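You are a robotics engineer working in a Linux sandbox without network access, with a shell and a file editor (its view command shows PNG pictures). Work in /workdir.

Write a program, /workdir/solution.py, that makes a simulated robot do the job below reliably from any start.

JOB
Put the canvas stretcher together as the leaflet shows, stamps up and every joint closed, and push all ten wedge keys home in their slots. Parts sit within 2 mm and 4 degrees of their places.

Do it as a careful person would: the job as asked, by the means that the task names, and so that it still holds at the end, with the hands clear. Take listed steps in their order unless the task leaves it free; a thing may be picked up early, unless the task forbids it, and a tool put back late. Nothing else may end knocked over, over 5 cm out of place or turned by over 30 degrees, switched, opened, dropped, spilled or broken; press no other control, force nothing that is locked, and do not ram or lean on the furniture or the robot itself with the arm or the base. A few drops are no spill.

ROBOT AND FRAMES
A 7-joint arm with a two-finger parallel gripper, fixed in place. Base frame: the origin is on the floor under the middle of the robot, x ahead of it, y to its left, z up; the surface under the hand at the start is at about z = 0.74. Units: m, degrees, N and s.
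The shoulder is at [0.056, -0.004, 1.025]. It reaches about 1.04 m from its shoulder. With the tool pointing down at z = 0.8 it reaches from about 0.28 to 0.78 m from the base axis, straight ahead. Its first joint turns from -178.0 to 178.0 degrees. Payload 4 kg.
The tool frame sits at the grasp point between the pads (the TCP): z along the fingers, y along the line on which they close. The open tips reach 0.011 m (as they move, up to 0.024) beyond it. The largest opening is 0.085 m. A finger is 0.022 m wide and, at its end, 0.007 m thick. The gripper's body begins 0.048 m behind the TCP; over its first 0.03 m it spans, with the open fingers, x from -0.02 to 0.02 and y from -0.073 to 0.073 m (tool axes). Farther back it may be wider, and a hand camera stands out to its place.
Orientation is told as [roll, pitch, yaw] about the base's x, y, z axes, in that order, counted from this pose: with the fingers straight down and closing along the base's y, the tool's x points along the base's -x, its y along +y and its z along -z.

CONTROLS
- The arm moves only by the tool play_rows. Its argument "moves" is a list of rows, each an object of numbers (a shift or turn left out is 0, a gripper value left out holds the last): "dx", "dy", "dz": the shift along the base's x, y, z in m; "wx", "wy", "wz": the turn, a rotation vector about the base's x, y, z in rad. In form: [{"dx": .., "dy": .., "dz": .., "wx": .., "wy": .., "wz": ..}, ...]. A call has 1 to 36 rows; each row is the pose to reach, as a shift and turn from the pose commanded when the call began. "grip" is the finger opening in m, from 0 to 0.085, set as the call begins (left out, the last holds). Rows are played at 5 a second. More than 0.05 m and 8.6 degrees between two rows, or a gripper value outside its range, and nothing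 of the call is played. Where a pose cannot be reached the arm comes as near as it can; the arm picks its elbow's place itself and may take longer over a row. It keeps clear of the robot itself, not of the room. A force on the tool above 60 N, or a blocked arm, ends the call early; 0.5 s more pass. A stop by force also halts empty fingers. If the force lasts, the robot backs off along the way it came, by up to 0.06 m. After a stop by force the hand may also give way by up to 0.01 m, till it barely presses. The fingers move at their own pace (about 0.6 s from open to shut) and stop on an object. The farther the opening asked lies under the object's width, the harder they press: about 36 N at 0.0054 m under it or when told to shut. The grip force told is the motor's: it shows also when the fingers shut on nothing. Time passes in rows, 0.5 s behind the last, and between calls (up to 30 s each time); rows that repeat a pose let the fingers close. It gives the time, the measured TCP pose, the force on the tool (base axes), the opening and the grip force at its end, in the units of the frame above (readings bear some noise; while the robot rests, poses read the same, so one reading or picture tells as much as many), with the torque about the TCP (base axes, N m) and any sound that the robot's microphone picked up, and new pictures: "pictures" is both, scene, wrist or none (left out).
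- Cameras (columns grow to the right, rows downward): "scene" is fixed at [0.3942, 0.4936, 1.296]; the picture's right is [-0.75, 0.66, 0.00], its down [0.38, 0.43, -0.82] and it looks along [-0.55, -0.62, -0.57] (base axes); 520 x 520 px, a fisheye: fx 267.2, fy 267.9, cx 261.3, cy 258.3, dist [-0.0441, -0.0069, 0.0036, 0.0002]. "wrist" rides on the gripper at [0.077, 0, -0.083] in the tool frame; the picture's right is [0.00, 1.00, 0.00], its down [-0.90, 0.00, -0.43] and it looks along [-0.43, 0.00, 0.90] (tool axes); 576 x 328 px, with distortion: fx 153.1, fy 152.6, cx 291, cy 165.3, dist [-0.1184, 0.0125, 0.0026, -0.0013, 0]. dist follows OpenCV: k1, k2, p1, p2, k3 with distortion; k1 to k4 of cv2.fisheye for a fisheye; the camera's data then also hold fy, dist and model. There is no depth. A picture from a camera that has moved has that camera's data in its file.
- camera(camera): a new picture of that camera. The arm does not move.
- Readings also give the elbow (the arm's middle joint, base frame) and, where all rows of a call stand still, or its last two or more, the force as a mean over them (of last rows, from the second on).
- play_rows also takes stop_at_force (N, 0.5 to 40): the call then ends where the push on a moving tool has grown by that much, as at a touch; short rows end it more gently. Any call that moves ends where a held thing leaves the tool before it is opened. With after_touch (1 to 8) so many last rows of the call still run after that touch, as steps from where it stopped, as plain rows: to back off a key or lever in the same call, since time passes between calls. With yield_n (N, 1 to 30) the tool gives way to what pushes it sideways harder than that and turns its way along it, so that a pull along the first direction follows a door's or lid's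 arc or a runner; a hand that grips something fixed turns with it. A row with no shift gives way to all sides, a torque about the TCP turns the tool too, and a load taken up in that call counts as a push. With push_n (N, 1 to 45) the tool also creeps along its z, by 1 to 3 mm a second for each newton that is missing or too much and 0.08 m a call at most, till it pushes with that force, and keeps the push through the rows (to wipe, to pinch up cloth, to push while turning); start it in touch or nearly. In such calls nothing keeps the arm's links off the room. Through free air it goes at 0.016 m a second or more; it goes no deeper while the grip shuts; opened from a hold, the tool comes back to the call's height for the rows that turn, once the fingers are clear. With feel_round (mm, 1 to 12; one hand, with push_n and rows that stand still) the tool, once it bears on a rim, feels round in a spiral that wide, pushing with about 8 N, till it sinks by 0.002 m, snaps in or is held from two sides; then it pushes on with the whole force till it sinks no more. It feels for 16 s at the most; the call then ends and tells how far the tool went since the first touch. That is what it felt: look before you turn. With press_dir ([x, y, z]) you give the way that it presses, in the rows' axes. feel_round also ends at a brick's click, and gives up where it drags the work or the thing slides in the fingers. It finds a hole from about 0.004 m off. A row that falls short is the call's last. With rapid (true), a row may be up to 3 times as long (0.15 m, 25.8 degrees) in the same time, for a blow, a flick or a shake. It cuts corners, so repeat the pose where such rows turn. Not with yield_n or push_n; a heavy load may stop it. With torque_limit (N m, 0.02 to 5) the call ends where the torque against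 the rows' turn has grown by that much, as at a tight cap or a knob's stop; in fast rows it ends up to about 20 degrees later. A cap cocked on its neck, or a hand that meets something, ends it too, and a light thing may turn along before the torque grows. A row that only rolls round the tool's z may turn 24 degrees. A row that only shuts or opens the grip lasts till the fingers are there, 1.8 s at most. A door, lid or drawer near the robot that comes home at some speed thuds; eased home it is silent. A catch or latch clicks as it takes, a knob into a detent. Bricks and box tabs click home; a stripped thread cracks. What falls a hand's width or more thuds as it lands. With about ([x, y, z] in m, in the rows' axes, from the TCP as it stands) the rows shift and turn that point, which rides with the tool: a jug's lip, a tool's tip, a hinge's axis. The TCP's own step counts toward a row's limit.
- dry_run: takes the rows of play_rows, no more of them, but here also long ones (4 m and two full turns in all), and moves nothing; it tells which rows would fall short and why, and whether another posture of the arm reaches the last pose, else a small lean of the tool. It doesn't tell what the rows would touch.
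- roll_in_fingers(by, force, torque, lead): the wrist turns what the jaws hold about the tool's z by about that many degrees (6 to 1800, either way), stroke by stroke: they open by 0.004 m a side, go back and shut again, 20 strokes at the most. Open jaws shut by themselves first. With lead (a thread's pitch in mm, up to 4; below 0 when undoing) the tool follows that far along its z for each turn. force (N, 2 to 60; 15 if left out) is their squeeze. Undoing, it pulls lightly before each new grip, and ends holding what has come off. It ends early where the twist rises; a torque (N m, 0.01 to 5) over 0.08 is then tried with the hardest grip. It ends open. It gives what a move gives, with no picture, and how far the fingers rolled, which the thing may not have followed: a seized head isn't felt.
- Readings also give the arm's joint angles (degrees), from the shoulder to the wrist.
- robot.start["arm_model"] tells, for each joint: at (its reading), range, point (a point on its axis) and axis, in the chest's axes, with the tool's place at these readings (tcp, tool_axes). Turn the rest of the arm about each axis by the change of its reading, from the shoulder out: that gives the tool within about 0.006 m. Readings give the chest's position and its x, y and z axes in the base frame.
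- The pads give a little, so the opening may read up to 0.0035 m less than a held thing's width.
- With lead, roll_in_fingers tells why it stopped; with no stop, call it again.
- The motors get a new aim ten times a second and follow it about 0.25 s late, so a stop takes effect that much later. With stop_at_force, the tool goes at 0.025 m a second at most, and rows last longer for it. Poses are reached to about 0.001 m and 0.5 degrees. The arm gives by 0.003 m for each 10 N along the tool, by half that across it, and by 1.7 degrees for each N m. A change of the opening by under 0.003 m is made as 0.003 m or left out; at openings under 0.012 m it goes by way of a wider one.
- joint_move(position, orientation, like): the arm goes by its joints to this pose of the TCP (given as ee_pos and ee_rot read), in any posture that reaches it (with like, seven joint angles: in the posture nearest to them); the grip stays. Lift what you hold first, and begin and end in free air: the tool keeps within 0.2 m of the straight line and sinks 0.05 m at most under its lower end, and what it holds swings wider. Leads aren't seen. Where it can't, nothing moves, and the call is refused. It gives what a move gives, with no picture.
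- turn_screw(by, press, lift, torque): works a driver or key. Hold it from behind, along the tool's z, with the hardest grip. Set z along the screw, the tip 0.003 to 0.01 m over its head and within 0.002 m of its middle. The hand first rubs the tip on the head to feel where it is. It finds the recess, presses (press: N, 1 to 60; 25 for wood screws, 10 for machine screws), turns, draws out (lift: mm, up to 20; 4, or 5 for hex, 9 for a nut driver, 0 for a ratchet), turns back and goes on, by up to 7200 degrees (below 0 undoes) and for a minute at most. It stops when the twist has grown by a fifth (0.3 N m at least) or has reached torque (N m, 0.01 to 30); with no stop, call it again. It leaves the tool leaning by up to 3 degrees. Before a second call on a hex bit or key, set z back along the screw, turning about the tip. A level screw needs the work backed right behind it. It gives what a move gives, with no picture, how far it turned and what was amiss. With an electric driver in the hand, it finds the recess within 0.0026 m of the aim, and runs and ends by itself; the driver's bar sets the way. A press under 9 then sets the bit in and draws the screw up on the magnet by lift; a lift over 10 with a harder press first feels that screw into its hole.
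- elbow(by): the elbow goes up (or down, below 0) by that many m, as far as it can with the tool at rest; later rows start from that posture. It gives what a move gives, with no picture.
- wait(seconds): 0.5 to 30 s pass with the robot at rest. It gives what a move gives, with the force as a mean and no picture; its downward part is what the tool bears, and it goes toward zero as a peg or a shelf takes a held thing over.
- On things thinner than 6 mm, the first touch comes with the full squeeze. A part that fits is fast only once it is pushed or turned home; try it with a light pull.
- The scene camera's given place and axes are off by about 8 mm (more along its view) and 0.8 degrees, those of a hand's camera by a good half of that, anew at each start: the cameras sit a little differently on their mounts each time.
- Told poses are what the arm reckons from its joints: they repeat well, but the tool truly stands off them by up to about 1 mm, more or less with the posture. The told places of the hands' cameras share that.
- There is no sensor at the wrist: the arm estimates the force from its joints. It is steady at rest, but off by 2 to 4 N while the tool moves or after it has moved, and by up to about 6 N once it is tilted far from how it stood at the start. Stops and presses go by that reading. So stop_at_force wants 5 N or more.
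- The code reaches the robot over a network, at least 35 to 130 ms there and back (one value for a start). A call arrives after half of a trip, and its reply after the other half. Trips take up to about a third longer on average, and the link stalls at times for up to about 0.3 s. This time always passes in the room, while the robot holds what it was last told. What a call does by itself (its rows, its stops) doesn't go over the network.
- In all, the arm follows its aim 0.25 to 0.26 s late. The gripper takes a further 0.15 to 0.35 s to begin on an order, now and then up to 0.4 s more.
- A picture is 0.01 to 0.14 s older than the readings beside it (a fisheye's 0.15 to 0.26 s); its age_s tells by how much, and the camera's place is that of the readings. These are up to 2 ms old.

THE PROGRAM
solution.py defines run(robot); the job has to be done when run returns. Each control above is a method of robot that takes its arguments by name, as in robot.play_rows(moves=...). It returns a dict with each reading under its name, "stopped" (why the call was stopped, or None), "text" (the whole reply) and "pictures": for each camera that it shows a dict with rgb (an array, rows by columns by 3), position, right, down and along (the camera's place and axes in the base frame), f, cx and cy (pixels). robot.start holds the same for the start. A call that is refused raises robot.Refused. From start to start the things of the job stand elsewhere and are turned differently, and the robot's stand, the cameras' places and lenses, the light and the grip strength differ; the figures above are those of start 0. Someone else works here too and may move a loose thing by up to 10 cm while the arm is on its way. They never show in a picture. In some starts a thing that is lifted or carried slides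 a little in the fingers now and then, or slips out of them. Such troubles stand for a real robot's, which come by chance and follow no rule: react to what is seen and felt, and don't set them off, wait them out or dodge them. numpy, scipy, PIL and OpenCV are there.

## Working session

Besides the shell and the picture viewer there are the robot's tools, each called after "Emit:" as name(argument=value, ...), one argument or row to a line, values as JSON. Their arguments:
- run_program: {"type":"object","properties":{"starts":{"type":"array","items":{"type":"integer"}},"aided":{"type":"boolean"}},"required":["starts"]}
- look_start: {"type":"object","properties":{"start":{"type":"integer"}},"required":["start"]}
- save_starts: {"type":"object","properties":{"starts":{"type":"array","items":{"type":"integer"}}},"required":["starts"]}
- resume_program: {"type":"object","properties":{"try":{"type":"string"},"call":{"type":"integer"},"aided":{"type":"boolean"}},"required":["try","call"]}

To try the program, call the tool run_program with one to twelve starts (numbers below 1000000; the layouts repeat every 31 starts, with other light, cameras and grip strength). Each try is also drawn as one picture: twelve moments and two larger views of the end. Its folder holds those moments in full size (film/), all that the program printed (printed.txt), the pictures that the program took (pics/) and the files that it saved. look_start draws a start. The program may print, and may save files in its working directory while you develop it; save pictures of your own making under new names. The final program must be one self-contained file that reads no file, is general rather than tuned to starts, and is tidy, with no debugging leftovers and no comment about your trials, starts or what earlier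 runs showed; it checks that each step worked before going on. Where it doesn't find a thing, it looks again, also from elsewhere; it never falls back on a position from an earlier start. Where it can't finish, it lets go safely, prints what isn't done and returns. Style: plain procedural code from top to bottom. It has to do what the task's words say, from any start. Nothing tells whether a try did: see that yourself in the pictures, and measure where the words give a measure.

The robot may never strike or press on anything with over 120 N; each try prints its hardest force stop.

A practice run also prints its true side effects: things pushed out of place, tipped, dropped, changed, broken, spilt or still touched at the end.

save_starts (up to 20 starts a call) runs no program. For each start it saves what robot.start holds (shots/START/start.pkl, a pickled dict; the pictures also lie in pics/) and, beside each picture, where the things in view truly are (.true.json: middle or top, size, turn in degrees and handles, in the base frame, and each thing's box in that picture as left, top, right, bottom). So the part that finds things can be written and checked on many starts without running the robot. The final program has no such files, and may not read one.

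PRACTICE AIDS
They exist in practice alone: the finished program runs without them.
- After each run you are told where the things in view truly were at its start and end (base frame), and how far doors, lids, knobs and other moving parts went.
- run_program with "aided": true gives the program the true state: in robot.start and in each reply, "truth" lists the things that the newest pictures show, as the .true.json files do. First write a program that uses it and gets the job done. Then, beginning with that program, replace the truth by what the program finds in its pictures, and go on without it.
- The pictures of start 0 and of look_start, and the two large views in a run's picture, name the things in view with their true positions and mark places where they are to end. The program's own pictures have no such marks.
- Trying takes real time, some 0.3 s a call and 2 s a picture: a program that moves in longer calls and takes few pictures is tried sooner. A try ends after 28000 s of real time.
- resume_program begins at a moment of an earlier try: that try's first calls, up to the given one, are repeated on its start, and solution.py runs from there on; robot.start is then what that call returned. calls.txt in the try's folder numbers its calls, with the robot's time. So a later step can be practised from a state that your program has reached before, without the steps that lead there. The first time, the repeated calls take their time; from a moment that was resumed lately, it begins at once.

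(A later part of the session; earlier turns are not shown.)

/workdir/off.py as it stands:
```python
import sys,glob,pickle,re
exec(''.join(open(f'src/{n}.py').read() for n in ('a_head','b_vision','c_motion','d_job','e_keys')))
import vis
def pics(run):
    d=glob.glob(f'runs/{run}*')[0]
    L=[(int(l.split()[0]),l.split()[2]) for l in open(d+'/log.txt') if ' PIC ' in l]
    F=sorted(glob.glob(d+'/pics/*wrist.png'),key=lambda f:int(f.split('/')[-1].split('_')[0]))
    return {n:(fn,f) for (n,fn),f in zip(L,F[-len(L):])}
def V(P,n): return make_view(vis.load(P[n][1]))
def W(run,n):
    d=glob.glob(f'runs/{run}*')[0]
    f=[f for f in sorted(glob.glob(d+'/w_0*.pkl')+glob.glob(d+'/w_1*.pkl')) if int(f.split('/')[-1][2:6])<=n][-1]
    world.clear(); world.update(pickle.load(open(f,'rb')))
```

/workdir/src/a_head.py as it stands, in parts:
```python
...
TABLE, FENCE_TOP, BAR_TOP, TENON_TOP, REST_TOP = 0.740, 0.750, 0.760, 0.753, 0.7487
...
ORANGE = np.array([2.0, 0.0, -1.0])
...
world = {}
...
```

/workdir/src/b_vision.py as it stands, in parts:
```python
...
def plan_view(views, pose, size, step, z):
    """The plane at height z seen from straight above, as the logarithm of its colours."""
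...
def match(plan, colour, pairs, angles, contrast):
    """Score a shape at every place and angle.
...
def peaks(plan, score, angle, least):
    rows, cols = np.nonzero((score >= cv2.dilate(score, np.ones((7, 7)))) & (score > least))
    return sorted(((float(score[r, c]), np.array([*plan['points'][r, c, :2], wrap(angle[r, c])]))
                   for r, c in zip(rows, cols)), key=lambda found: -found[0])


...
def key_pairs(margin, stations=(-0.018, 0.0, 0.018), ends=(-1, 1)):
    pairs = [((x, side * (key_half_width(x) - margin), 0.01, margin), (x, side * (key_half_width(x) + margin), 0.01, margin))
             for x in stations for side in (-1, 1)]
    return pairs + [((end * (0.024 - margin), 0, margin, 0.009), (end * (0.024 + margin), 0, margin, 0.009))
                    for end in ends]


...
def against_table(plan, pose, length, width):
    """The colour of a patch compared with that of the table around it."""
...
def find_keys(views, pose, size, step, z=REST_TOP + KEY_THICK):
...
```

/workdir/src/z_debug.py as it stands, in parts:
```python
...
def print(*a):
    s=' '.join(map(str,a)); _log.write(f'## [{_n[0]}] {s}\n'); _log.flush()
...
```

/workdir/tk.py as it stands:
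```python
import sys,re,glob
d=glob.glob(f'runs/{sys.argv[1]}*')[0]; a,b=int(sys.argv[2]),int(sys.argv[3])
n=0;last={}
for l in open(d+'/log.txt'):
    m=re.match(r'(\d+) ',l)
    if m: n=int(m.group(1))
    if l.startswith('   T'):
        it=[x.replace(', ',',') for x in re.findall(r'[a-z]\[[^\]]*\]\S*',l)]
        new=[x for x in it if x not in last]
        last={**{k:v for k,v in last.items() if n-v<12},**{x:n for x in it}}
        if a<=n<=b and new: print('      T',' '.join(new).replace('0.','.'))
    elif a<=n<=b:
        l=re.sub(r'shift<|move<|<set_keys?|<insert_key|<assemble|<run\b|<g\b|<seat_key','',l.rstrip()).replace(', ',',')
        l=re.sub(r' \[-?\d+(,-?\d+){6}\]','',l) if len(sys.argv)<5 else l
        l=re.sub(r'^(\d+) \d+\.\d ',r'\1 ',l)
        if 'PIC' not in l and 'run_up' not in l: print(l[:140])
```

```bash
cd /workdir; python sm.py 022
```

```text
===== runs/022_start0
[32] camera mount [ 0.0014 0.003 0.0013 -0.0047 0.0096 -0.0014 0.0913] 3449 0.16 | [32] bench [ 0.6728 -0.3057 -2.3523] leaflet [-0.025 0.395 0.084] 10 keys | [51] first long bar: 4.6 and -3.0 mm from the corner, -0.08 | [70] first long bar: 4.0 and -3.0 mm from the corner, -0.16 | [106] right bar: 0.2s | [144] left bar: -1.2s | [151] laying a cross bar aside | [198] middle bar: 0.0s | [219] tenons at 23.2, 179.9 and 335.9 mm | [243] second long bar: -1.0s | [266] frame: 1.0 | [266] key 1 | [297] key 2 | [329] key 3 | [361] key 4 | [393] key 1.3s -0.2a 1.5 | [403] key 5 | [452] 4.2 h 11.5 mm in, -0.2 aside | [457] key 9.3s 0.3a -0.9 | [468] key 6 | [480] in the hand: -0.5 and -0.6 mm, -3.3 off, edges 0.96 | [524] frame: 1.8 | [544] frame: 1.8 | [564] frame: 1.9 | [584] frame: 1.3 | [601] key 7 | [637] in the hand: 0.3 and -0.7 mm, -3.5 off, edges 0.99 | [656] key 8 | [687] key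 9 | [741] key 10 | [1110] not done: a key would not go into the right bar; 5 of 5 bars are joined and 9 of 10 keys are in
===== runs/022_start2
[32] camera mount [ 0.0014 -0.0008 0.007 -0.0066 0.0072 -0.0037 0.298 ] 3236 0.14 | [32] bench [ 0.448 0.4642 -0.7848] leaflet [0.083 0.515 0.036] 10 keys | [51] first long bar: 5.4 and -5.1 mm from the corner, -0.03 | [70] first long bar: 6.8 and -4.7 mm from the corner, 0.04 | [89] first long bar: 4.8 and -5.0 mm from the corner, 0.03 | [108] first long bar: 5.0 and -4.7 mm from the corner, -0.00 | [108] not done: the first long bar is not in the corner; 0 of 5 bars are joined and 0 of 10 keys are in
===== runs/022_start3
[32] camera mount [-0.0017 0.0014 -0.0027 0.0008 -0.0035 0.0138 0.0895] 3483 0.15 | [32] bench [ 0.5667 -0.343 -2.3545] leaflet [-0.133 0.299 0.072] 10 keys | [51] first long bar: 3.5 and -2.7 mm from the corner, -0.01 | [71] check [0. 0. 0.] 0.0 65 | [71] the bar has been moved | [109] right bar: -0.5s | [148] left bar: -0.9s | [186] middle bar: -0.6s | [207] tenons at 23.8, 180.2 and 333.5 mm | [231] second long bar: -0.4s | [254] frame: 1.3 | [254] key 1 | [285] key 2 | [316] key 3 | [347] key 4 | [378] key 5 | [410] key 6 | [437] 3.7 h 10.1 mm in, -0.8 aside | [442] key 10.3s -0.7a -0.7 | [477] frame: 1.0 | [495] key 7 | [527] key 8 | [543] key at [ 0.4276 -0.346 0.7783 0.74 ] shape 0.90 edges 1.00 | [571] key 9 | [587] key at [ 0.3036 -0.441 -0.2713 0.74 ] shape 0.86 edges 1.00 | [615] key 10 | [632] key at [ 0.2889 -0.4226 0.751 0.74 ] shape 0.90 edges 1.00 | [685] frame: 0.9 | [717] done: the frame is closed and all ten keys are home
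===== runs/022_start4
[32] camera mount [ 4.500e-03 2.200e-03 2.000e-04 -4.000e-04 3.800e-03 2.200e-03 | [32] bench [ 0.562 -0.2702 -2.3543] leaflet [0.043 0.487 0.064] 10 keys | [35] laying a long bar aside | [65] check [ 0. -7. 0.3] 0.09 68 | [65] the bar has been moved | [109] first long bar: 1.8 and 0.9 mm from the corner, 0.06 | [118] stopped: stopped in row 7: the held thing left the tool | [118] the bar has slipped out | [140] left bar: -0.8s | [179] right bar: -0.1s | [217] middle bar: -0.8s | [229] stopped: stopped in row 6: the held thing left the tool | [229] the bar has slipped out | [250] tenons at 20.5, 175.2 and 332.9 mm | [274] second long bar: 4.0s | [282] tenons at 20.8, 175.5 and 332.4 mm | [306] second long bar: -1.1s | [329] frame: 1.0 | [329] key 1 | [359] key 2 | [391] key 3 | [422] key 4 | [454] key 5 | [467] in the hand: -1.5 and -2.5 mm, -4.6 off, edges 0.93 | [476] key at [ 0.3915 -0.2441 0.6971 0.74 ] shape 0.88 edges 1.00 | [495] swing -2.5 mm, edges 0.84 | [499] in the hand: -2.7 and -1.9 mm, -4.8 off, edges 0.91 | [508] key at [ 0.3916 -0.2457 0.7022 0.74 ] shape 0.89 edges 1.00 | [536] key 6 | [560] 4.2 h -1.2 mm in, -0.3 aside | [576] 3.1 h -1.1 mm in, 0.1 aside | [592] 4.7 h -1.3 mm in, -0.1 aside | [622] frame: 0.8 | [624] key at [ 0.3921 -0.2417 -1.8072 0.74 ] shape 0.93 edges 1.00 | [668] key 2.1s -0.2a 0.3 | [680] key 1.4s -0.2a -0.7 | [695] key 4.1s 0.6a -0.9 | [728] frame: 0.5 | [746] key 7 | [759] in the hand: -1.9 and -1.9 mm, -4.2 off, edges 0.93 | [779] key 8 | [791] in the hand: -0.3 and -0.8 mm, -3.1 off, edges 0.91 | [810] key 9 | [826] key at [ 0.3165 -0.3787 0.7836 0.74 ] shape 0.94 edges 1.00 | [855] key 10 | [871] key at [ 0.2988 -0.3668 -0.2408 0.74 ] shape 0.88 edges 1.00 | [923] frame: 1.7 | [943] frame: 1.3 | [975] done: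 the frame is closed and all ten keys are home
```

```bash
cd /workdir; python tk.py 022_start0 741 775 J | cut -c1-190; grep '^##' runs/022_start[04]/log.txt | grep '\]   far' | cut -d: -f2- | cut -c1-170
```

```text
      T w[.653,-.03,.751]162/0 w[.436,-.262,.746]46/2
## [741]   key -0.2 mm short of home,0.1 mm aside,0.7 degrees
## [741] key 10
742 rise<look_at<see_key d=[0.0,0.0,2.9] [0.4622,-0.4168,0.8147] [-0.2,0.2,44.4] F[0.6,-0.9,-0.6] op0.0263 [-41,49,8,75,-7,56,-84]
743 travel<look_at<see_key d=[117.7,415.6,2.3] [0.5805,-0.0017,0.8169] [0.1,-0.2,160.1] F[-1.0,-1.4,0.8] op0.0263 [-12,45,-21,88,19,50,-34]
745 travel<look_at<see_key d=[-0.6,0.5,140.1] [0.5801,-0.0013,0.9564] [0.0,0.0,160.1] F[1.5,-0.1,1.0] op0.0263 [-13,34,-23,77,14,70,-30]
## [746]   key at [ 0.6522 -0.0289 -1.8818  0.7487] shape 0.89 edges 1.00
747 travel<look_at<see_key d=[-1.2,-4.0,-139.4] [0.5789,-0.0046,0.818] [0.3,0.3,162.0] F[1.2,-1.7,0.3] op0.0263 [-12,44,-20,88,19,50,-33]
749 rise<survey d=[0.0,0.0,82.0] [0.5788,-0.0049,0.8992] [0.1,0.0,162.0] F[0.4,1.1,0.6] op0.0263 [-14,38,-24,83,16,61,-30]
750 straighten<high_view<survey d=[0,0,0] [-0.0237,-0.3089,1.0697] [0.1,0.1,75.2] F[1.3,0.8,-0.1] op0.0263 [-104,1,0,100,0,77,0]
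752 straighten<high_view<survey d=[0,0,0] [0.195,-0.2893,1.0693] [0.0,0.0,115.3] F[-0.3,-1.5,0.5] op0.0263 [-80,2,-16,100,0,77,0]
754 straighten<high_view<survey d=[0,0,0] [0.3483,-0.134,1.0689] [0.0,-0.1,155.2] F[1.6,-1.2,0.3] op0.0263 [-42,2,-18,100,0,77,0]
756 straighten<high_view<survey d=[0,0,0] [0.3668,0.084,1.0693] [0.0,0.0,-165.0] F[-1.4,-1.1,1.0] op0.0263 [-6,2,-22,100,0,77,-1]
758 straighten<high_view<survey d=[0,0,0] [0.5864,0.0483,1.0695] [0.0,18.9,-175.1] F[0.9,0.0,0.7] op0.0263 [-6,17,-16,84,6,59,-5]
760 straighten<high_view<survey d=[0,0,0] [0.5263,-0.2477,1.0687] [-0.3,18.8,152.3] F[-2.1,-1.2,1.1] op0.0263 [-37,17,-12,85,4,59,-3]
762 straighten<high_view<survey d=[0,0,0] [0.3083,-0.4669,1.0698] [0.0,18.9,118.2] F[-0.3,-1.7,1.8] op0.0263 [-51,16,15,85,-6,59,5]
764 straighten<high_view<survey d=[0,0,0] [0.0139,-0.5279,1.0694] [0.1,18.9,85.3] F[-0.5,0.4,-0.2] op0.0263 [-87,16,10,85,-4,59,4]
766 travel<look_at<see_key d=[566.0,526.7,-252.4] [0.5801,-0.0015,0.818] [-0.3,-0.1,159.6] F[0.2,-0.7,0.3] op0.0263 [-12,44,-19,88,17,50,-34
768 travel<look_at<see_key d=[-0.2,0.3,139.0] [0.5797,-0.0014,0.9559] [0.2,-0.1,160.2] F[0.0,-0.6,1.4] op0.0263 [-13,35,-23,77,14,70,-30]
## [769]   key at [ 0.6523 -0.0288 -1.8851  0.7487] shape 0.87 edges 1.00
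770 travel<look_at<see_key d=[-0.7,-3.6,-138.9] [0.5791,-0.0049,0.8183] [-0.3,0.1,162.1] F[0.4,-0.9,0.5] op0.0263 [-13,44,-21,88,19,50,-32]
772 rise<survey d=[0.0,0.0,81.7] [0.5791,-0.0045,0.8987] [0.1,0.1,162.1] F[1.3,0.4,-0.5] op0.0263 [-14,38,-22,83,16,61,-30]
773 straighten<high_view<survey d=[0,0,0] [-0.0237,-0.3092,1.0692] [0.0,0.2,75.1] F[-0.1,-0.1,0.1] op0.0263 [-102,1,2,100,0,77,0]
775 straighten<high_view<survey d=[0,0,0] [0.1946,-0.2898,1.0692] [0.2,-0.1,115.0] F[-1.5,-1.1,0.7] op0.0263 [-78,2,-14,100,0,77,0]
## [266]   far [ 0. -0.  0.] right [-0.  -0.1 -0. ] left [ 0.   0.4 -0.3] middle [ 0.   0.1 -0.1] near [ 0.4  0.1 -0.1]
## [504]   far [ 0. -0.  0.] right [-0.   0.8  0.1] left [ 0.   0.5 -0.4] middle [ 0.   0.6 -0.1] near [0.2 0.3 0.2]
## [524]   far [0. 0. 0.] right [-0.  -0.4 -0. ] left [ 0.   0.4 -0.3] middle [ 0.   0.5 -0.2] near [ 0.6 -0.8 -0.3]
## [544]   far [ 0. -0.  0.] right [-0.  -0.3 -0. ] left [ 0.   0.5 -0.4] middle [ 0.   0.5 -0.2] near [ 0.6 -0.9 -0.3]
## [564]   far [ 0. -0.  0.] right [ 0.  -0.2  0. ] left [ 0.   0.5 -0.3] middle [ 0.   0.5 -0.1] near [ 0.5 -0.7 -0.4]
## [584]   far [0. 0. 0.] right [-0.  -0.2 -0. ] left [ 0.   0.6 -0.4] middle [ 0.   0.5 -0.5] near [ 0.6 -1.2  0. ]
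## [329]   far [0. 0. 0.] left [ 0.   0.2 -0.3] right [ 0.  -0.5  0. ] middle [ 0.   0.3 -0.1] near [ 0.5 -0.7 -0.1]
## [602]   far [0. 0. 0.] left [ 0.   0.5 -0.2] right [-0.   0.4  0.3] middle [ 0.   0.3 -0.3] near [-0.  10.4  3.5]
## [622]   far [ 0. -0.  0.] left [ 0.   0.3 -0.2] right [-0.  -0.4 -0.1] middle [ 0.   0.1 -0.2] near [ 0.5 -0.4  0. ]
## [656]   far [-0.  0.  0.] left [ 0.   0.2 -0.2] right [-0.  -0.4 -0.1] middle [ 0.   0.1 -0.2] near [ 0.5 -0.6 -0. ]
## [708]   far [-0.  0.  0.] left [ 0.   0.3 -0.2] right [ 0.   0.2 -0. ] middle [ 0.   0.1 -0.2] near [ 0.4 -1.4 -0. ]
## [728]   far [ 0. -0.  0.] left [ 0.   0.2 -0.2] right [-0.  -0.4 -0.1] middle [ 0.   0.  -0.2] near [ 0.4 -0.4  0. ]
## [903]   far [ 0. -0.  0.] left [ 0.   0.4 -0.2] right [ 0.   1.9 -0.5] middle [ 0.   0.  -0.2] near [ 0.3 -0.5 -0. ]
## [923]   far [0. 0. 0.] left [ 0.   0.1 -0.2] right [-0.  -0.5 -0.1] middle [ 0.   0.1 -0.1] near [ 0.4 -1.2 -0.2]
## [943]   far [ 0. -0.  0.] left [ 0.   0.2 -0.2] right [-0.  -0.6 -0.1] middle [ 0.   0.1 -0.1] near [ 0.6 -0.8  0.2]
```

```bash
cd /workdir; python tk.py 022_start4 536 600 | grep -v 'rise\|swing' | cut -c1-150 | awk '!(/^      T w\[[^ ]*$/ && prev ~ /^      T w\[[^ ]*$/ ) {print} {prev=$0}'
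```

```text
## [536]   key -0.3 mm short of home,-0.2 mm aside,-1.1 degrees
## [536] key 6
538 travel<look_at<see_key d=[256.1,272.3,1.6] [0.6444,-0.0131,0.8172] [0.0,0.3,147.6] F[-0.3,-2.4,0.0] op0.0256
539 travel<look_at<see_key d=[19.7,20.9,0.1] [0.6645,0.0076,0.8173] [0.0,0.2,134.8] F[0.7,-1.7,1.9] op0.0256
## [540]   key at [ 0.7213 -0.048  -2.4157  0.7487] shape 0.92 edges 1.00
541 travel<grasp_key d=[68.0,-45.7,-12.3] [0.7327,-0.0377,0.8046] [-0.1,0.2,41.6] F[0.5,-2.6,0.9] op0.0316
542 grasp_key d=[-0.2,-0.4,-18.0] [0.7321,-0.0383,0.786] [0.0,-0.1,41.8] F[2.0,-1.5,0.9] op0.0316
543 feel<grasp_key d=[0.4,0.2,-25.7] [0.7321,-0.0386,0.7723] [0.0,-0.1,41.8] F[1.3,-2.1,2.9] op0.0316 stopped in row 4: the force on the too
544 grasp_key d=[0.0,0.0,1.5] [0.7326,-0.0384,0.7738] [0.0,-0.1,41.8] F[1.4,-2.0,-0.3] op0.0316
545 grip<grasp_key d=[0.0,0.0,0.0] [0.7326,-0.0384,0.774] [0.0,-0.1,41.8] F[1.4,-1.9,-0.1] op0.0221
      T w[.722,-.048,.752]133/0
546 grasp_key d=[0.0,0.0,23.0] [0.7327,-0.038,0.7978] [0.0,-0.1,41.8] F[0.5,-1.6,-0.5] op0.0221
      T w[.722,-.048,.775]133/0
547 travel<carry_key<touch_down d=[-320.8,-179.5,-0.8] [0.4118,-0.2181,0.7962] [0.0,-0.7,-45.1] F[1.3,-0.8,1.2] op0.0221
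      T w[.401,-.208,.773]46/0
548 feel<touch_down d=[0.1,0.6,-40.6] [0.4114,-0.2177,0.7642] [0.0,-0.7,-45.0] F[0.6,-1.0,-1.0] op0.0221 stopped in row 6: the force on the 
      T w[.401,-.208,.744]46/4
## [549]   in the hand: -1.6 and 0.5 mm,1.8 degrees off,edges 0.91
550 insert_key d=[0.0,0.0,4.0] [0.4119,-0.2173,0.769] [0.0,-0.7,-46.8] F[0.2,-1.4,-0.9] op0.0221
      T w[.402,-.207,.749]45/4
559 advance<slide_in d=[-3.6,4.3,0.0] [0.3963,-0.2012,0.7684] [0.0,-0.7,-46.8] F[0.5,-1.4,-0.6] op0.0221
      T l[.28,-.237,.75]46/0 w[.327,-.223,.746]45/2 w[.224,-.331,.746]47/2 w[.386,-.191,.748]45/4
## [560]   4.2 mm high the key is -1.2 mm in,-0.3 aside
561 slide_in d=[3.7,-3.7,-0.0] [0.3996,-0.2052,0.7683] [0.0,-0.7,-46.8] F[0.0,-0.3,0.7] op0.0221
      T w[.39,-.195,.777]45/4
563 travel<carry_key<touch_down d=[9.6,-8.8,0.0] [0.4093,-0.2144,0.7968] [-0.1,-1.6,-44.5] F[0.7,0.8,0.5] op0.0221
      T w[.399,-.205,.777]47/3
564 feel<touch_down d=[0.5,0.7,-41.2] [0.4094,-0.213,0.7642] [-0.1,-1.6,-44.5] F[0.2,-1.9,1.8] op0.0221 stopped in row 6: the force on the t
      T w[.399,-.204,.744]47/3
## [565]   in the hand: -2.2 and 0.5 mm,1.9 degrees off,edges 0.90
566 insert_key d=[0.0,0.0,4.0] [0.4095,-0.2136,0.7682] [-0.1,-1.6,-45.5] F[0.9,-1.8,-1.2] op0.0221
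      T w[.399,-.204,.748]46/3
575 advance<slide_in d=[-3.6,4.2,0.0] [0.3927,-0.1964,0.7673] [-0.1,-1.6,-45.5] F[0.4,-2.5,-0.1] op0.0221
      T l[.278,-.235,.75]47/0 w[.324,-.22,.746]47/2 w[.224,-.33,.746]48/2 w[.382,-.187,.747]46/3
## [576]   3.1 mm high the key is -1.1 mm in,0.1 aside
577 slide_in d=[3.5,-3.4,-0.0] [0.3957,-0.2006,0.7674] [-0.1,-1.5,-45.5] F[0.6,-1.3,-0.8] op0.0221
      T w[.385,-.191,.747]46/3
579 travel<carry_key<touch_down d=[11.3,-8.9,0.4] [0.4075,-0.2092,0.7966] [-0.1,-1.6,-42.6] F[0.7,-0.1,0.6] op0.0221
      T w[.397,-.2,.776]49/3
580 feel<touch_down d=[-0.3,0.3,-41.0] [0.4075,-0.2091,0.7643] [-0.1,-1.7,-42.6] F[1.3,-1.8,2.8] op0.0221 stopped in row 6: the force on the
      T w[.397,-.2,.744]49/3
## [581]   in the hand: -2.0 and 0.2 mm,1.7 degrees off,edges 0.91
582 insert_key d=[0.0,0.0,4.0] [0.4075,-0.2091,0.7688] [0.0,-1.7,-44.5] F[1.5,-1.9,-0.1] op0.0221
      T w[.397,-.199,.748]47/3
591 advance<slide_in d=[-4.4,3.6,0.0] [0.3895,-0.1927,0.769] [0.0,-1.7,-44.5] F[2.0,-3.0,-0.4] op0.0221
      T l[.275,-.233,.75]49/0 w[.322,-.217,.746]48/2 w[.224,-.33,.746]49/2 w[.379,-.183,.749]47/3
## [592]   4.7 mm high the key is -1.3 mm in,-0.1 aside
593 slide_in d=[3.6,-3.3,-0.0] [0.3925,-0.1961,0.7691] [-0.1,-1.7,-44.5] F[0.3,-1.4,0.7] op0.0221
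      T w[.382,-.187,.749]47/3
595 travel<carry_key<lay_key d=[3.4,-32.1,0.2] [0.3964,-0.229,0.7969] [0.2,-0.2,75.2] F[-0.1,-1.1,0.5] op0.0221
      T w[.393,-.243,.777]167/5
596 feel<lay_key d=[-0.3,1.2,-41.3] [0.3958,-0.2275,0.7639] [0.2,-0.2,75.1] F[2.0,-0.9,0.9] op0.0221 stopped in row 6: the force on the tool
      T w[.393,-.242,.744]167/5
597 lay_key d=[0.0,0.0,0.8] [0.3957,-0.2277,0.7651] [0.2,-0.2,75.1] F[1.1,-0.7,-1.0] op0.0221
      T w[.393,-.242,.746]167/5
598 grip<let_go<lay_key d=[0.0,0.0,0.0] [0.3958,-0.2277,0.7652] [0.2,-0.2,75.1] F[1.2,-0.7,-1.0] op0.0316
      T w[.393,-.242,.742]167/0
599 let_go<lay_key d=[0.1,-0.1,30.0] [0.3963,-0.2274,0.7952] [0.1,-0.2,75.1] F[1.5,-1.1,-2.0] op0.0316
```

```bash
cd /workdir; cat > t8.py <<'EOF'
from off import *
P=pics('022_start0'); W('022_start0',741); view=V(P,744); key=world['keys'][0]; pose=key['pose']
plan=plan_view([view],pose,(.13,.13),.001,REST_TOP+.005)
score,angle=match(plan,ORANGE,key_pairs(.002),np.radians(np.arange(0,360,5)),0.35)
for s,p in peaks(plan,score,angle,0.3)[:3]: print(s,p,against_table(plan,p,.04,.012))
print(find_keys([view],pose,(.13,.13),.001))
cv2.imwrite('v/w.png',np.vstack([cv2.imread(P[n][1]) for n in (744,746)]))
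EOF
python t8.py
```

```text
0.9184142351150513 [ 0.65222418 -0.02915649 -1.91986218] [-0.03703618 -0.24279141 -0.55115402]
0.3220077157020569 [ 0.66845461 -0.03719224  3.05432619] [-0.14275408 -0.26449966 -0.49241543]
0.3019457161426544 [ 0.66153819 -0.02403309  2.0943951 ] [-0.0122695  -0.18189073 -0.43169165]
[]
```

View /workdir/v/w.png

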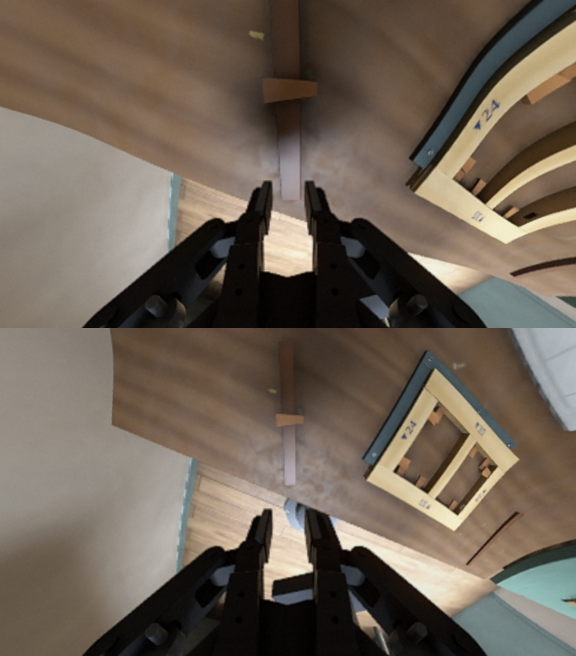

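```bash
cd /workdir && wc -l src/*.py && cat src/a_head.py src/b_vision.py
```

```text
  106 src/a_head.py
  356 src/b_vision.py
  200 src/c_motion.py
  556 src/d_job.py
  436 src/e_keys.py
   50 src/f_run.py
   36 src/z_debug.py
 1740 total
"""Put the canvas stretcher together in the corner of the fence and push its ten keys home.

A pose in the table's plane is (x, y, angle in rad). The bench frame has its origin in the
fence's inner corner, x along the fence's long arm and y away from the robot. A bar's own x runs
along it and its slots open to its -y side; a key's own x points to its tip.
"""
import cv2
import numpy as np
from scipy.ndimage import map_coordinates
from scipy.optimize import least_squares
from scipy.spatial.transform import Rotation

TABLE, FENCE_TOP, BAR_TOP, TENON_TOP, REST_TOP = 0.740, 0.750, 0.760, 0.753, 0.7487
TABLE_X, TABLE_Y = (-0.52, 0.87), (-0.365, 0.32)
FENCE_LONG, FENCE_SHORT, FENCE_WIDTH = 0.315, 0.205, 0.024
LENGTH = {'long': 0.350, 'short': 0.240, 'cross': 0.196, 'key': 0.048}
WIDTH = {'long': 0.040, 'short': 0.040, 'cross': 0.030, 'key': 0.022}
BODY, ARROW = 0.160, -0.0133
KEY_TIP, KEY_THICK, KEY_DEPTH, KEY_GRIP, KEY_RELEASE = 0.012, 0.005, 0.0203, 0.015, 0.026
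REST, CARRY = (0.024, 0.052), 0.797
FENCED = ('far', 'left')
QUARTER = np.pi / 2
PLACES = {'far': (0.175, -0.02, 0.0), 'left': (0.02, -0.12, QUARTER), 'right': (0.33, -0.12, -QUARTER),
          'middle': (0.175, -0.12, QUARTER), 'near': (0.175, -0.22, np.pi)}
LOWER, UPPER = 0.0040, 0.0110
SLOTS = [('far', -0.107, LOWER), ('far', 0.043, LOWER), ('far', 0.107, LOWER),
         ('near', -0.107, LOWER), ('near', 0.043, LOWER), ('near', 0.107, LOWER),
         ('left', -0.052, UPPER), ('left', 0.052, UPPER), ('right', -0.052, UPPER), ('right', 0.052, UPPER)]

SHOULDER = np.array([0.058, 0.0, 1.025])
UPPER_ARM, FOREARM, HAND = 0.4208, 0.3143, 0.3095
CAMERA = np.array([0.077, 0.0, -0.083])
DOWN = np.diag([1.0, -1.0, -1.0])
UP = np.array([0.0, 0.0, 1.0])

BRIGHT = np.array([0.0, 1.0, 0.0])
ORANGE = np.array([2.0, 0.0, -1.0])
BLUISH = np.array([-1.0, 0.0, 1.0])
REDDISH = np.array([1.0, -1.0, 0.0])

now = {}
world = {}


# ---------------------------------------------------------------- plane geometry

def wrap(angle):
    return (angle + np.pi) % (2 * np.pi) - np.pi


def unit(angle):
    return np.array([np.cos(angle), np.sin(angle), 0.0])


def apart(a, b):
    return np.hypot(a[0] - b[0], a[1] - b[1])


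def put(pose, points):
    """Points given in a pose's own frame, in the outer frame. A third coordinate stays as it is."""
    points = np.array(points, float)
    c, s = np.cos(pose[2]), np.sin(pose[2])
    x, y = points[..., 0].copy(), points[..., 1].copy()
    points[..., 0], points[..., 1] = pose[0] + c * x - s * y, pose[1] + s * x + c * y
    return points


def compose(pose, inner):
    return np.array([*put(pose, inner[:2]), wrap(pose[2] + inner[2])])


def inverse(pose):
    return np.array([*put((0, 0, -pose[2]), (-pose[0], -pose[1])), -pose[2]])


def relative(frame, pose):
    return compose(inverse(frame), pose)


def on_bench(pose):
    return compose(world['bench'], pose)


def box_distance(pose, length, width, points):
    """Distance of points from a rectangle, below zero inside it."""
    d = np.abs(put(inverse(pose), points)[..., :2]) - (length / 2, width / 2)
    return np.linalg.norm(np.maximum(d, 0), axis=-1) + np.minimum(d.max(-1), 0)


def part_distance(part, points):
    return box_distance(part['pose'], LENGTH[part['kind']], WIDTH[part['kind']], points)


def fence_arms():
    w = FENCE_WIDTH
    return [(on_bench(((FENCE_LONG - w) / 2, w / 2, 0)), FENCE_LONG + w, w), (on_bench((-w / 2, -FENCE_SHORT / 2, 0)), w, FENCE_SHORT)]


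def fence_distance(points):
    return np.min([box_distance(*arm, points) for arm in fence_arms()], 0)


def spine(kind, pose):
    """Points along a part's middle line."""
    x = np.linspace(-1, 1, 15) * (LENGTH[kind] - WIDTH[kind] / 2) / 2
    return put(pose, np.stack([x, 0 * x], -1))


# ---------------------------------------------------------------- pictures

def make_view(picture):
    u, _, vt = np.linalg.svd(np.array([picture['right'], picture['down'], picture['along']], float).T)
    return {'axes': u @ vt, 'position': np.array(picture['position'], float), 'dist': picture['dist'],
            'f': np.array([picture['f'], picture['fy']]), 'c': np.array([picture['cx'], picture['cy']]),
            'rgb': np.asarray(picture['rgb'], np.float32)}


def camera_place(view, mount):
    return view['position'] + view['axes'] @ mount[:3]


def project(view, points, mount=None):
    """Pixels of points in the hand camera, with the error of its mount taken out."""
    mount = world['mount'] if mount is None else mount
    d = (points - camera_place(view, mount)) @ view['axes'] @ Rotation.from_rotvec(mount[3:6]).as_matrix()
    z = np.maximum(d[..., 2], 1e-3)
    a, b = np.clip(d[..., 0] / z, -3, 3), np.clip(d[..., 1] / z, -3, 3)
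    k1, k2, p1, p2, k3 = view['dist']
    r2 = a * a + b * b
    g = 1 + r2 * (k1 + r2 * (k2 + r2 * k3))
    return np.stack([a * g + 2 * p1 * a * b + p2 * (r2 + 2 * a * a),
                     b * g + p1 * (r2 + 2 * b * b) + 2 * p2 * a * b], -1) * view['f'] + view['c']


def in_sight(view, pixels, past_fingers=False):
    """Which pixels lie in the picture and are not hidden by the fingers."""
    u, v = pixels[..., 0], pixels[..., 1]
    side = np.abs(u - view['c'][0])
    limit = view['c'][1] + np.where(past_fingers & (side < 11), 60, 11 + np.clip(side - 100, 0, 100) * 0.4)
    return (side < 250) & (v > 3) & (v < limit)


def plan_points(pose, size, step, z):
    x, y = [(np.arange(n) - (n - 1) / 2) * step for n in (int(size[0] / step), int(size[1] / step))]
    return put(pose, np.stack([*np.meshgrid(x, y), np.full((len(y), len(x)), z)], -1))


def plan_view(views, pose, size, step, z):
    """The plane at height z seen from straight above, as the logarithm of its colours."""
    points = plan_points(pose, size, step, z)
    total, weights = np.zeros(points.shape), np.zeros(points.shape[:2])
    for view in views:
        pixels = project(view, points).astype(np.float32)
        seen = in_sight(view, pixels).astype(np.uint8)
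        fade = np.minimum(cv2.distanceTransform(seen, cv2.DIST_L2, 3), 15) ** 2
        weight = fade / ((points - view['position']) ** 2).sum(-1) ** 6
        total += weight[..., None] * np.log(cv2.remap(view['rgb'], pixels, None, cv2.INTER_LINEAR) + 6)
        weights += weight
    return {'log': total / np.maximum(weights, 1e-12)[..., None], 'seen': weights > 0,
            'pose': np.array(pose, float), 'step': step, 'points': points}


# ---------------------------------------------------------------- finding things by their shape

def match(plan, colour, pairs, angles, contrast):
    """Score a shape at every place and angle.

    The shape is a list of pairs of boxes (x, y, length, width), one inside it and one just
    outside. A pair counts fully where the inner box exceeds the outer by the given contrast.
    Returns the best score and angle for each place."""
    step = plan['step']
    feature = np.where(plan['seen'], plan['log'] @ colour / contrast, 0).astype(np.float32)
    h, w = feature.shape
    pad = int(max(abs(b[0]) + abs(b[1]) for pair in pairs for b in pair) / step) + 2
    best, best_angle = np.full((h, w), -1, np.float32), np.zeros((h, w))
    for angle in angles:
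        c, s = np.cos(angle - plan['pose'][2]), np.sin(angle - plan['pose'][2])
        cols, rows = int(w * abs(c) + h * abs(s)) + 2, int(w * abs(s) + h * abs(c)) + 2
        turn = np.array([[c, s], [-s, c]])
        warp = np.c_[turn, np.array([cols - 1, rows - 1]) / 2 - turn @ [(w - 1) / 2, (h - 1) / 2]]
        padded = warp + [[0, 0, pad], [0, 0, pad]]
        image = cv2.warpAffine(feature, padded, (cols + 2 * pad, rows + 2 * pad))
        seen = cv2.warpAffine(plan['seen'].astype(np.float32), padded, image.shape[::-1])
        means = {}
        for size in {b[2:] for pair in pairs for b in pair}:
            kernel = tuple(2 * int(side / step / 2) + 1 for side in size)
            means[size] = np.where(cv2.blur(seen, kernel) > 0.999, cv2.blur(image, kernel), np.float32(np.nan))
        terms = []
        for pair in pairs:
            corners = [(pad + round(b[1] / step), pad + round(b[0] / step), b[2:]) for b in pair]
            inner, outer = [means[size][r:r + rows, q:q + cols] for r, q, size in corners]
            terms.append(np.tanh(np.fmax(inner - outer, np.float32(-0.1))))
        score = 0.7 * sum(terms) / len(terms) + 0.3 * np.minimum.reduce(terms)
        score = cv2.warpAffine(score, warp, (w, h), flags=cv2.INTER_LINEAR | cv2.WARP_INVERSE_MAP)
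        best_angle[score > best] = angle
        best = np.maximum(best, score)
    return best, best_angle


def peaks(plan, score, angle, least):
    rows, cols = np.nonzero((score >= cv2.dilate(score, np.ones((7, 7)))) & (score > least))
    return sorted(((float(score[r, c]), np.array([*plan['points'][r, c, :2], wrap(angle[r, c])]))
                   for r, c in zip(rows, cols)), key=lambda found: -found[0])


def bar_pairs(kind):
    length, width = LENGTH[kind], WIDTH[kind]
    span = 0.16 if kind == 'cross' else length
    piece = span / 4
    pairs = [((x * piece, side * (width / 2 - 0.006), piece, 0.007), (x * piece, side * (width / 2 + 0.008), piece, 0.007))
             for x in (-1.5, -0.5, 0.5, 1.5) for side in (-1, 1)]
    return pairs + 2 * [((end * (length / 2 - 0.009), 0, 0.009, 0.016), (end * (length / 2 + 0.009), 0, 0.009, 0.016))
                        for end in (-1, 1)]


def key_half_width(x):
    return (WIDTH['key'] + KEY_TIP) / 4 - x * (WIDTH['key'] - KEY_TIP) / 2 / LENGTH['key']


def key_pairs(margin, stations=(-0.018, 0.0, 0.018), ends=(-1, 1)):
    pairs = [((x, side * (key_half_width(x) - margin), 0.01, margin), (x, side * (key_half_width(x) + margin), 0.01, margin))
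             for x in stations for side in (-1, 1)]
    return pairs + [((end * (0.024 - margin), 0, margin, 0.009), (end * (0.024 + margin), 0, margin, 0.009))
                    for end in ends]


def fence_pairs():
    w = FENCE_WIDTH
    pairs = [((x, w / 2, 0.07, 0.012), (x, w / 2 + side * 0.021, 0.07, 0.008))
             for x in (0.05, 0.12, 0.19, 0.26) for side in (-1, 1)]
    return pairs + [((-w / 2, -y, 0.012, 0.05), (-w / 2 + side * 0.021, -y, 0.008, 0.05))
                    for y in (0.04, 0.10, 0.16) for side in (-1, 1)]


def keep_apart(candidates):
    """The best of the candidates that do not overlap one another."""
    kept = []
    for part in sorted(candidates, key=lambda p: -p['score']):
        line = spine(part['kind'], part['pose'])
        if all(part_distance(other, line).min() > 0.004 for other in kept):
            kept.append(part)
    return kept


def on_table(points):
    """Which points lie on the table and off the leaflet."""
    p = put(inverse(world['bench']), points)
    left, right, front = world['leaflet']
    return ((p[..., 0] > TABLE_X[0]) & (p[..., 0] < TABLE_X[1]) & (p[..., 1] > TABLE_Y[0]) & (p[..., 1] < TABLE_Y[1])
            & ~((p[..., 0] > left) & (p[..., 0] < right) & (p[..., 1] > front)))


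def against_table(plan, pose, length, width):
    """The colour of a patch compared with that of the table around it."""
    distance = box_distance(pose, length, width, plan['points'])
    inside, around = plan['seen'] & (distance < 0), plan['seen'] & (distance > 0.012) & (distance < 0.05)
    if not inside.any() or not around.any():
        return np.zeros(3)
    return np.median(plan['log'][inside], 0) - np.median(plan['log'][around], 0)


def find_bars(views, pose, size):
    plan = plan_view(views, pose, size, 0.003, BAR_TOP - 0.003)
    found = []
    for kind in ('long', 'short', 'cross'):
        score, angle = match(plan, BRIGHT, bar_pairs(kind), np.radians(np.arange(0, 180, 2)), 0.4)
        found += [{'kind': kind, 'pose': p, 'score': s}
                  for s, p in peaks(plan, score * on_table(plan['points']), angle, 0.42)]
    return [bar for bar in keep_apart(found) if on_table(spine(bar['kind'], bar['pose'])).mean() > 0.8]


def paint_out_frame(plan):
    """Give the joined bars the colour of the table, but not the redder things that lie on them."""
    distance = np.min([part_distance(bar, plan['points']) for bar in world['placed'].values()] + [np.ones(plan['seen'].shape)], 0)
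    wood, table = plan['seen'] & (distance < -0.004), plan['seen'] & (distance > 0.012) & (distance < 0.08)
    if wood.sum() > 50 and table.sum() > 50:
        red = plan['log'] @ REDDISH
        pale = np.clip((np.percentile(red[wood], 30) + 0.17 - red) / 0.08, 0, 1) * (distance < 0.01)
        plan['log'] += pale[..., None] * (np.median(plan['log'][table], 0) - plan['log'])


def find_keys(views, pose, size, step, z=REST_TOP + KEY_THICK):
    plan = plan_view(views, pose, size, step, z)
    paint_out_frame(plan)
    score, angle = match(plan, ORANGE, key_pairs(2 * step), np.radians(np.arange(0, 360, 5)), 0.35)
    found = keep_apart([{'kind': 'key', 'pose': p, 'score': s, 'tried': []}
                        for s, p in peaks(plan, score * on_table(plan['points']), angle, 0.33)[:120]])
    colours = [against_table(plan, key['pose'], 0.04, 0.012) for key in found]
    return [key for key, colour in zip(found, colours) if colour[0] > 0 and colour[1] < 0.5 and colour[0] - colour[2] > 0.06]


def find_fence(views):
    plan = plan_view(views, (0.35, 0, 0), (1.1, 1.7), 0.004, FENCE_TOP)
    score, angle = match(plan, BLUISH, fence_pairs(), np.radians(np.arange(-190, 10, 2)), 0.35)
    for _, pose in peaks(plan, score, angle, 0.45):
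        x, y = put(inverse(pose), SHOULDER[:2])
        if -0.15 < x < 0.5 and -0.8 < y < -0.38:
            return fit(views, pose, fence_edges(), BLUISH, (4, 3, 2), oblique=1)[0]
    return None


def find_leaflet(views):
    """Left and right end and front of the leaflet's foot, in the bench frame."""
    plan = plan_view(views, on_bench((0.175, 0.0, 0)), (1.1, 0.5), 0.004, TABLE)
    local = put(inverse(world['bench']), plan['points'])
    change = plan['log'] - np.median(plan['log'][plan['seen'] & (local[..., 1] < 0.03)], 0)
    paper = plan['seen'] & (change @ BLUISH > 0.17) & (change @ BRIGHT > 0.2) & (local[..., 1] > 0.032)
    paper = cv2.morphologyEx(paper.astype(np.uint8), cv2.MORPH_OPEN, np.ones((3, 3)))
    count, labels, stats, _ = cv2.connectedComponentsWithStats(cv2.morphologyEx(paper, cv2.MORPH_CLOSE, np.ones((7, 7))))
    if count < 2 or stats[1:, cv2.CC_STAT_AREA].max() < 1000:
        return -0.15, 0.5, 0.03
    points = local[labels == 1 + stats[1:, cv2.CC_STAT_AREA].argmax()]
    front = points[:, 1].min()
    foot = points[points[:, 1] < front + 0.06]
    return foot[:, 0].min(), foot[:, 0].max(), front


def find_arrow(view, pose):
    """How well the stamp's arrow shows on a bar of this pose, and how far it lies along the bar from its place."""
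    step = 0.0005
    plan = plan_view([view], compose(pose, (ARROW, 0, 0)), (0.028, 0.026), step, BAR_TOP)
    if not plan['seen'].all():
        return 0.0, 0.0
    ink = (np.median(plan['log'][..., 0]) - plan['log'][..., 0]).astype(np.float32)
    arrow = np.zeros((32, 25), np.float32)
    cv2.fillPoly(arrow, [np.array([(3, 26), (21, 26), (12, 5)])], 1.0)
    arrow = cv2.GaussianBlur(arrow, (0, 0), 1.5)
    arrow -= arrow.mean()
    scores = cv2.matchTemplate(ink, arrow, cv2.TM_CCORR).max(0) / (arrow ** 2).sum()
    k = np.clip(scores.argmax(), 1, len(scores) - 2)
    before, top, after = scores[k - 1:k + 2]
    k = k + np.clip(0.5 * (before - after) / (before - 2 * top + after - 1e-9), -1, 1)
    return float(top), float((k - (len(scores) - 1) / 2) * step)


def stamp_side(view, pose):
    """Above zero if the stamp's arrow points to the pose's -y side, below zero if to the other."""
    one, other = [find_arrow(view, compose(pose, (0, 0, turn)))[0] for turn in (0, np.pi)]
    return (one - other) / max(one, other, 0.1) if one and other else 0.0


# ---------------------------------------------------------------- measuring things by their edges

def edges(lines, spacing=0.003):
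    """Sample points (x, y, z, outward x, outward y) of lines (x0, y0, x1, y1, z) that run anticlockwise."""
    samples = []
    for x0, y0, x1, y1, z in lines:
        length = np.hypot(x1 - x0, y1 - y0)
        for t in np.linspace(0.002, length - 0.002, max(4, int(length / spacing))) / length:
            samples.append((x0 + t * (x1 - x0), y0 + t * (y1 - y0), z, (y1 - y0) / length, (x0 - x1) / length))
    return np.array(samples)


def bar_edges(kind, sides='both', ends=True):
    a, b = LENGTH[kind] / 2, WIDTH[kind] / 2
    body, end, z = (a, b, BAR_TOP) if kind == 'long' else (BODY / 2, b - 0.004 * (kind == 'cross'), TENON_TOP)
    lines = [(body, b, -body, b, BAR_TOP)] * (sides != 'inner') + [(-body, -b, body, -b, BAR_TOP)] * (sides != 'outer')
    shape = edges(lines, 0.004)
    return np.vstack([shape, edges([(a, -end, a, end, z), (-a, end, -a, -end, z)], 0.0015)]) if ends else shape


def key_edges(z, rear=-0.024, tip=0.024):
    a, b = key_half_width(rear), key_half_width(tip)
    lines = [(rear, -a, tip, -b, z), (tip, b, rear, a, z)]
    lines += [(tip, -b, tip, b, z)] * (tip == 0.024) + [(rear, a, rear, -a, z)] * (rear == -0.024)
    return edges(lines, 0.001)


def fence_edges():
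    a, b, w, z = FENCE_LONG - 0.01, FENCE_SHORT - 0.01, FENCE_WIDTH, FENCE_TOP
    return edges([(0, 0, a, 0, z), (a, w, -w, w, z), (-w, w, -w, -b, z), (0, -b, 0, 0, z)], 0.004)


def find_edges(view, pose, shape, colour, reach, oblique):
    """For each sample of the shape, the steepest fall of the colour within reach pixels, going outward.

    An edge whose side face the camera sees is less sure and gets the weight oblique."""
    points = put(pose, shape[:, :3])
    outward = put((0, 0, pose[2]), np.c_[shape[:, 3:], np.zeros(len(shape))])
    pixels = project(view, points)
    along = project(view, points + 1e-4 * np.cross(UP, outward)) - pixels
    normal = along[:, ::-1] * (1, -1) / (np.linalg.norm(along, axis=1, keepdims=True) + 1e-12)
    normal *= np.sign((normal * (project(view, points + 1e-4 * outward) - pixels)).sum(1))[:, None]
    offsets = np.arange(-reach - 1, reach + 1.01, 0.25)
    probe = pixels[:, None] + offsets[None, :, None] * normal[:, None]
    hue_only = colour.sum() == 0
    image = (np.log(view['rgb'] + 6) if hue_only else view['rgb']) @ colour
    profile = map_coordinates(image, [probe[..., 1], probe[..., 0]], order=3, mode='nearest')
    fall = profile[:, :-6] - profile[:, 6:]
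    index = np.arange(len(shape))
    k = np.clip(fall.argmax(1), 1, fall.shape[1] - 2)
    before, top, after = fall[index, k - 1], fall[index, k], fall[index, k + 1]
    offset = offsets[3:-3][k] + 0.125 * np.clip((before - after) / (before - 2 * top + after - 1e-9), -2, 2)
    strong = top > (0.08 if hue_only else 0.1 * profile.mean(1))
    to_camera = camera_place(view, world['mount']) - points
    weight = np.where((to_camera * outward).sum(1) < 0.02 * to_camera[:, 2], 1.0, oblique)
    weight = weight * strong * (np.abs(offset) < reach) * in_sight(view, pixels, colour is ORANGE)
    use = weight > 0
    return shape[use, :3], (pixels + offset[:, None] * normal)[use], normal[use], weight[use]


def edge_errors(view, pose, found, mount):
    points, pixels, normal, weight = found
    return (((project(view, put(pose, points), mount) - pixels) * normal).sum(1) + mount[6]) * weight


def fit(views, pose, shape, colour, reaches=(5, 3, 2), oblique=0.15):
    """Refine a pose by the shape's edges. Also returns the share of the edges that agree with it.

    Colours bleed over their edges, by a number of pixels that is fitted along with the pose."""
    start, scale = np.array([*pose, 0.0]), np.array([0.001, 0.001, 0.01, 0.1])
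    x = start.copy()

    def misses(p):
        mount = world['mount'] + np.eye(7)[6] * p[3] * (colour is not BRIGHT)
        return np.concatenate([edge_errors(v, p[:3], f, mount) for v, f in zip(views, found)])
    for reach in reaches:
        found = [find_edges(view, x[:3], shape, colour, reach, oblique) for view in views]
        x = least_squares(lambda p: np.append(misses(p), 0.03 * (p - start) / scale), x,
                          loss='cauchy', f_scale=0.15 * reach, x_scale=scale).x
    agree = np.abs(misses(x)) < np.concatenate([f[3] for f in found])
    return x[:3], float(agree.sum() / len(shape) / len(views))


def sweep(view, pose, shape):
    """The pose at which a bright shape's edges show best, among those shifted sideways and turned a little."""
    shape = shape[in_sight(view, project(view, put(pose, shape[:, :3])))]
    if not len(shape):
        return pose
    poses = np.array([compose(pose, (0, y, angle)) for y in np.arange(-0.021, 0.022, 0.0015) for angle in np.arange(-0.1, 0.11, 0.01)])
    shades = []
    for side in (-0.002, 0.002):
        points = np.tile(shape[:, :3] + side * np.c_[shape[:, 3:], np.zeros(len(shape))], (len(poses), 1, 1))
        pixels = project(view, put(poses.T[..., None], points))
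        shades.append(np.log(map_coordinates(view['rgb'] @ BRIGHT, [pixels[..., 1], pixels[..., 0]], order=1, mode='nearest') + 6))
    return poses[np.tanh((shades[0] - shades[1]) / 0.5).mean(1).argmax()]


def fit_mount(views, bars):
    """Find how the hand camera sits on its mount from bars seen from several places and sides.

    The mount is a shift, a turn, and the pixels by which bright things look wider."""
    x = np.concatenate([world['mount']] + [bar['pose'] for bar in bars])
    start = x.copy()
    scale = np.array([0.004] * 3 + [0.008] * 3 + [0.2] + [0.01, 0.01, 0.05] * len(bars))
    for reach in (9, 6, 4, 3, 2, 2):
        world['mount'], found = x[:7], []
        for view in views:
            each = [find_edges(view, pose, bar_edges(bar['kind']), BRIGHT, reach, 0.1)
                    for bar, pose in zip(bars, x[7:].reshape(-1, 3))]
            owner = np.repeat(np.arange(len(bars)), [len(f[3]) for f in each])
            found.append((view, owner, [np.concatenate(column) for column in zip(*each)]))

        def errors(y):
            return np.concatenate([edge_errors(v, y[7:].reshape(-1, 3)[owner].T, f, y[:7]) for v, owner, f in found]
                                  + [0.3 * (y - start) / scale])
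        x = least_squares(errors, x, loss='cauchy', f_scale=0.2 * reach, x_scale=scale, max_nfev=12).x
    world['mount'] = x[:7]
    sure = errors(x)[:-len(x)][np.concatenate([f[3] for _, _, f in found]) == 1]
    for bar, pose in zip(bars, x[7:].reshape(-1, 3)):
        bar['pose'] = pose
    return len(sure), float(np.median(np.abs(sure))) if len(sure) else 9.0
```

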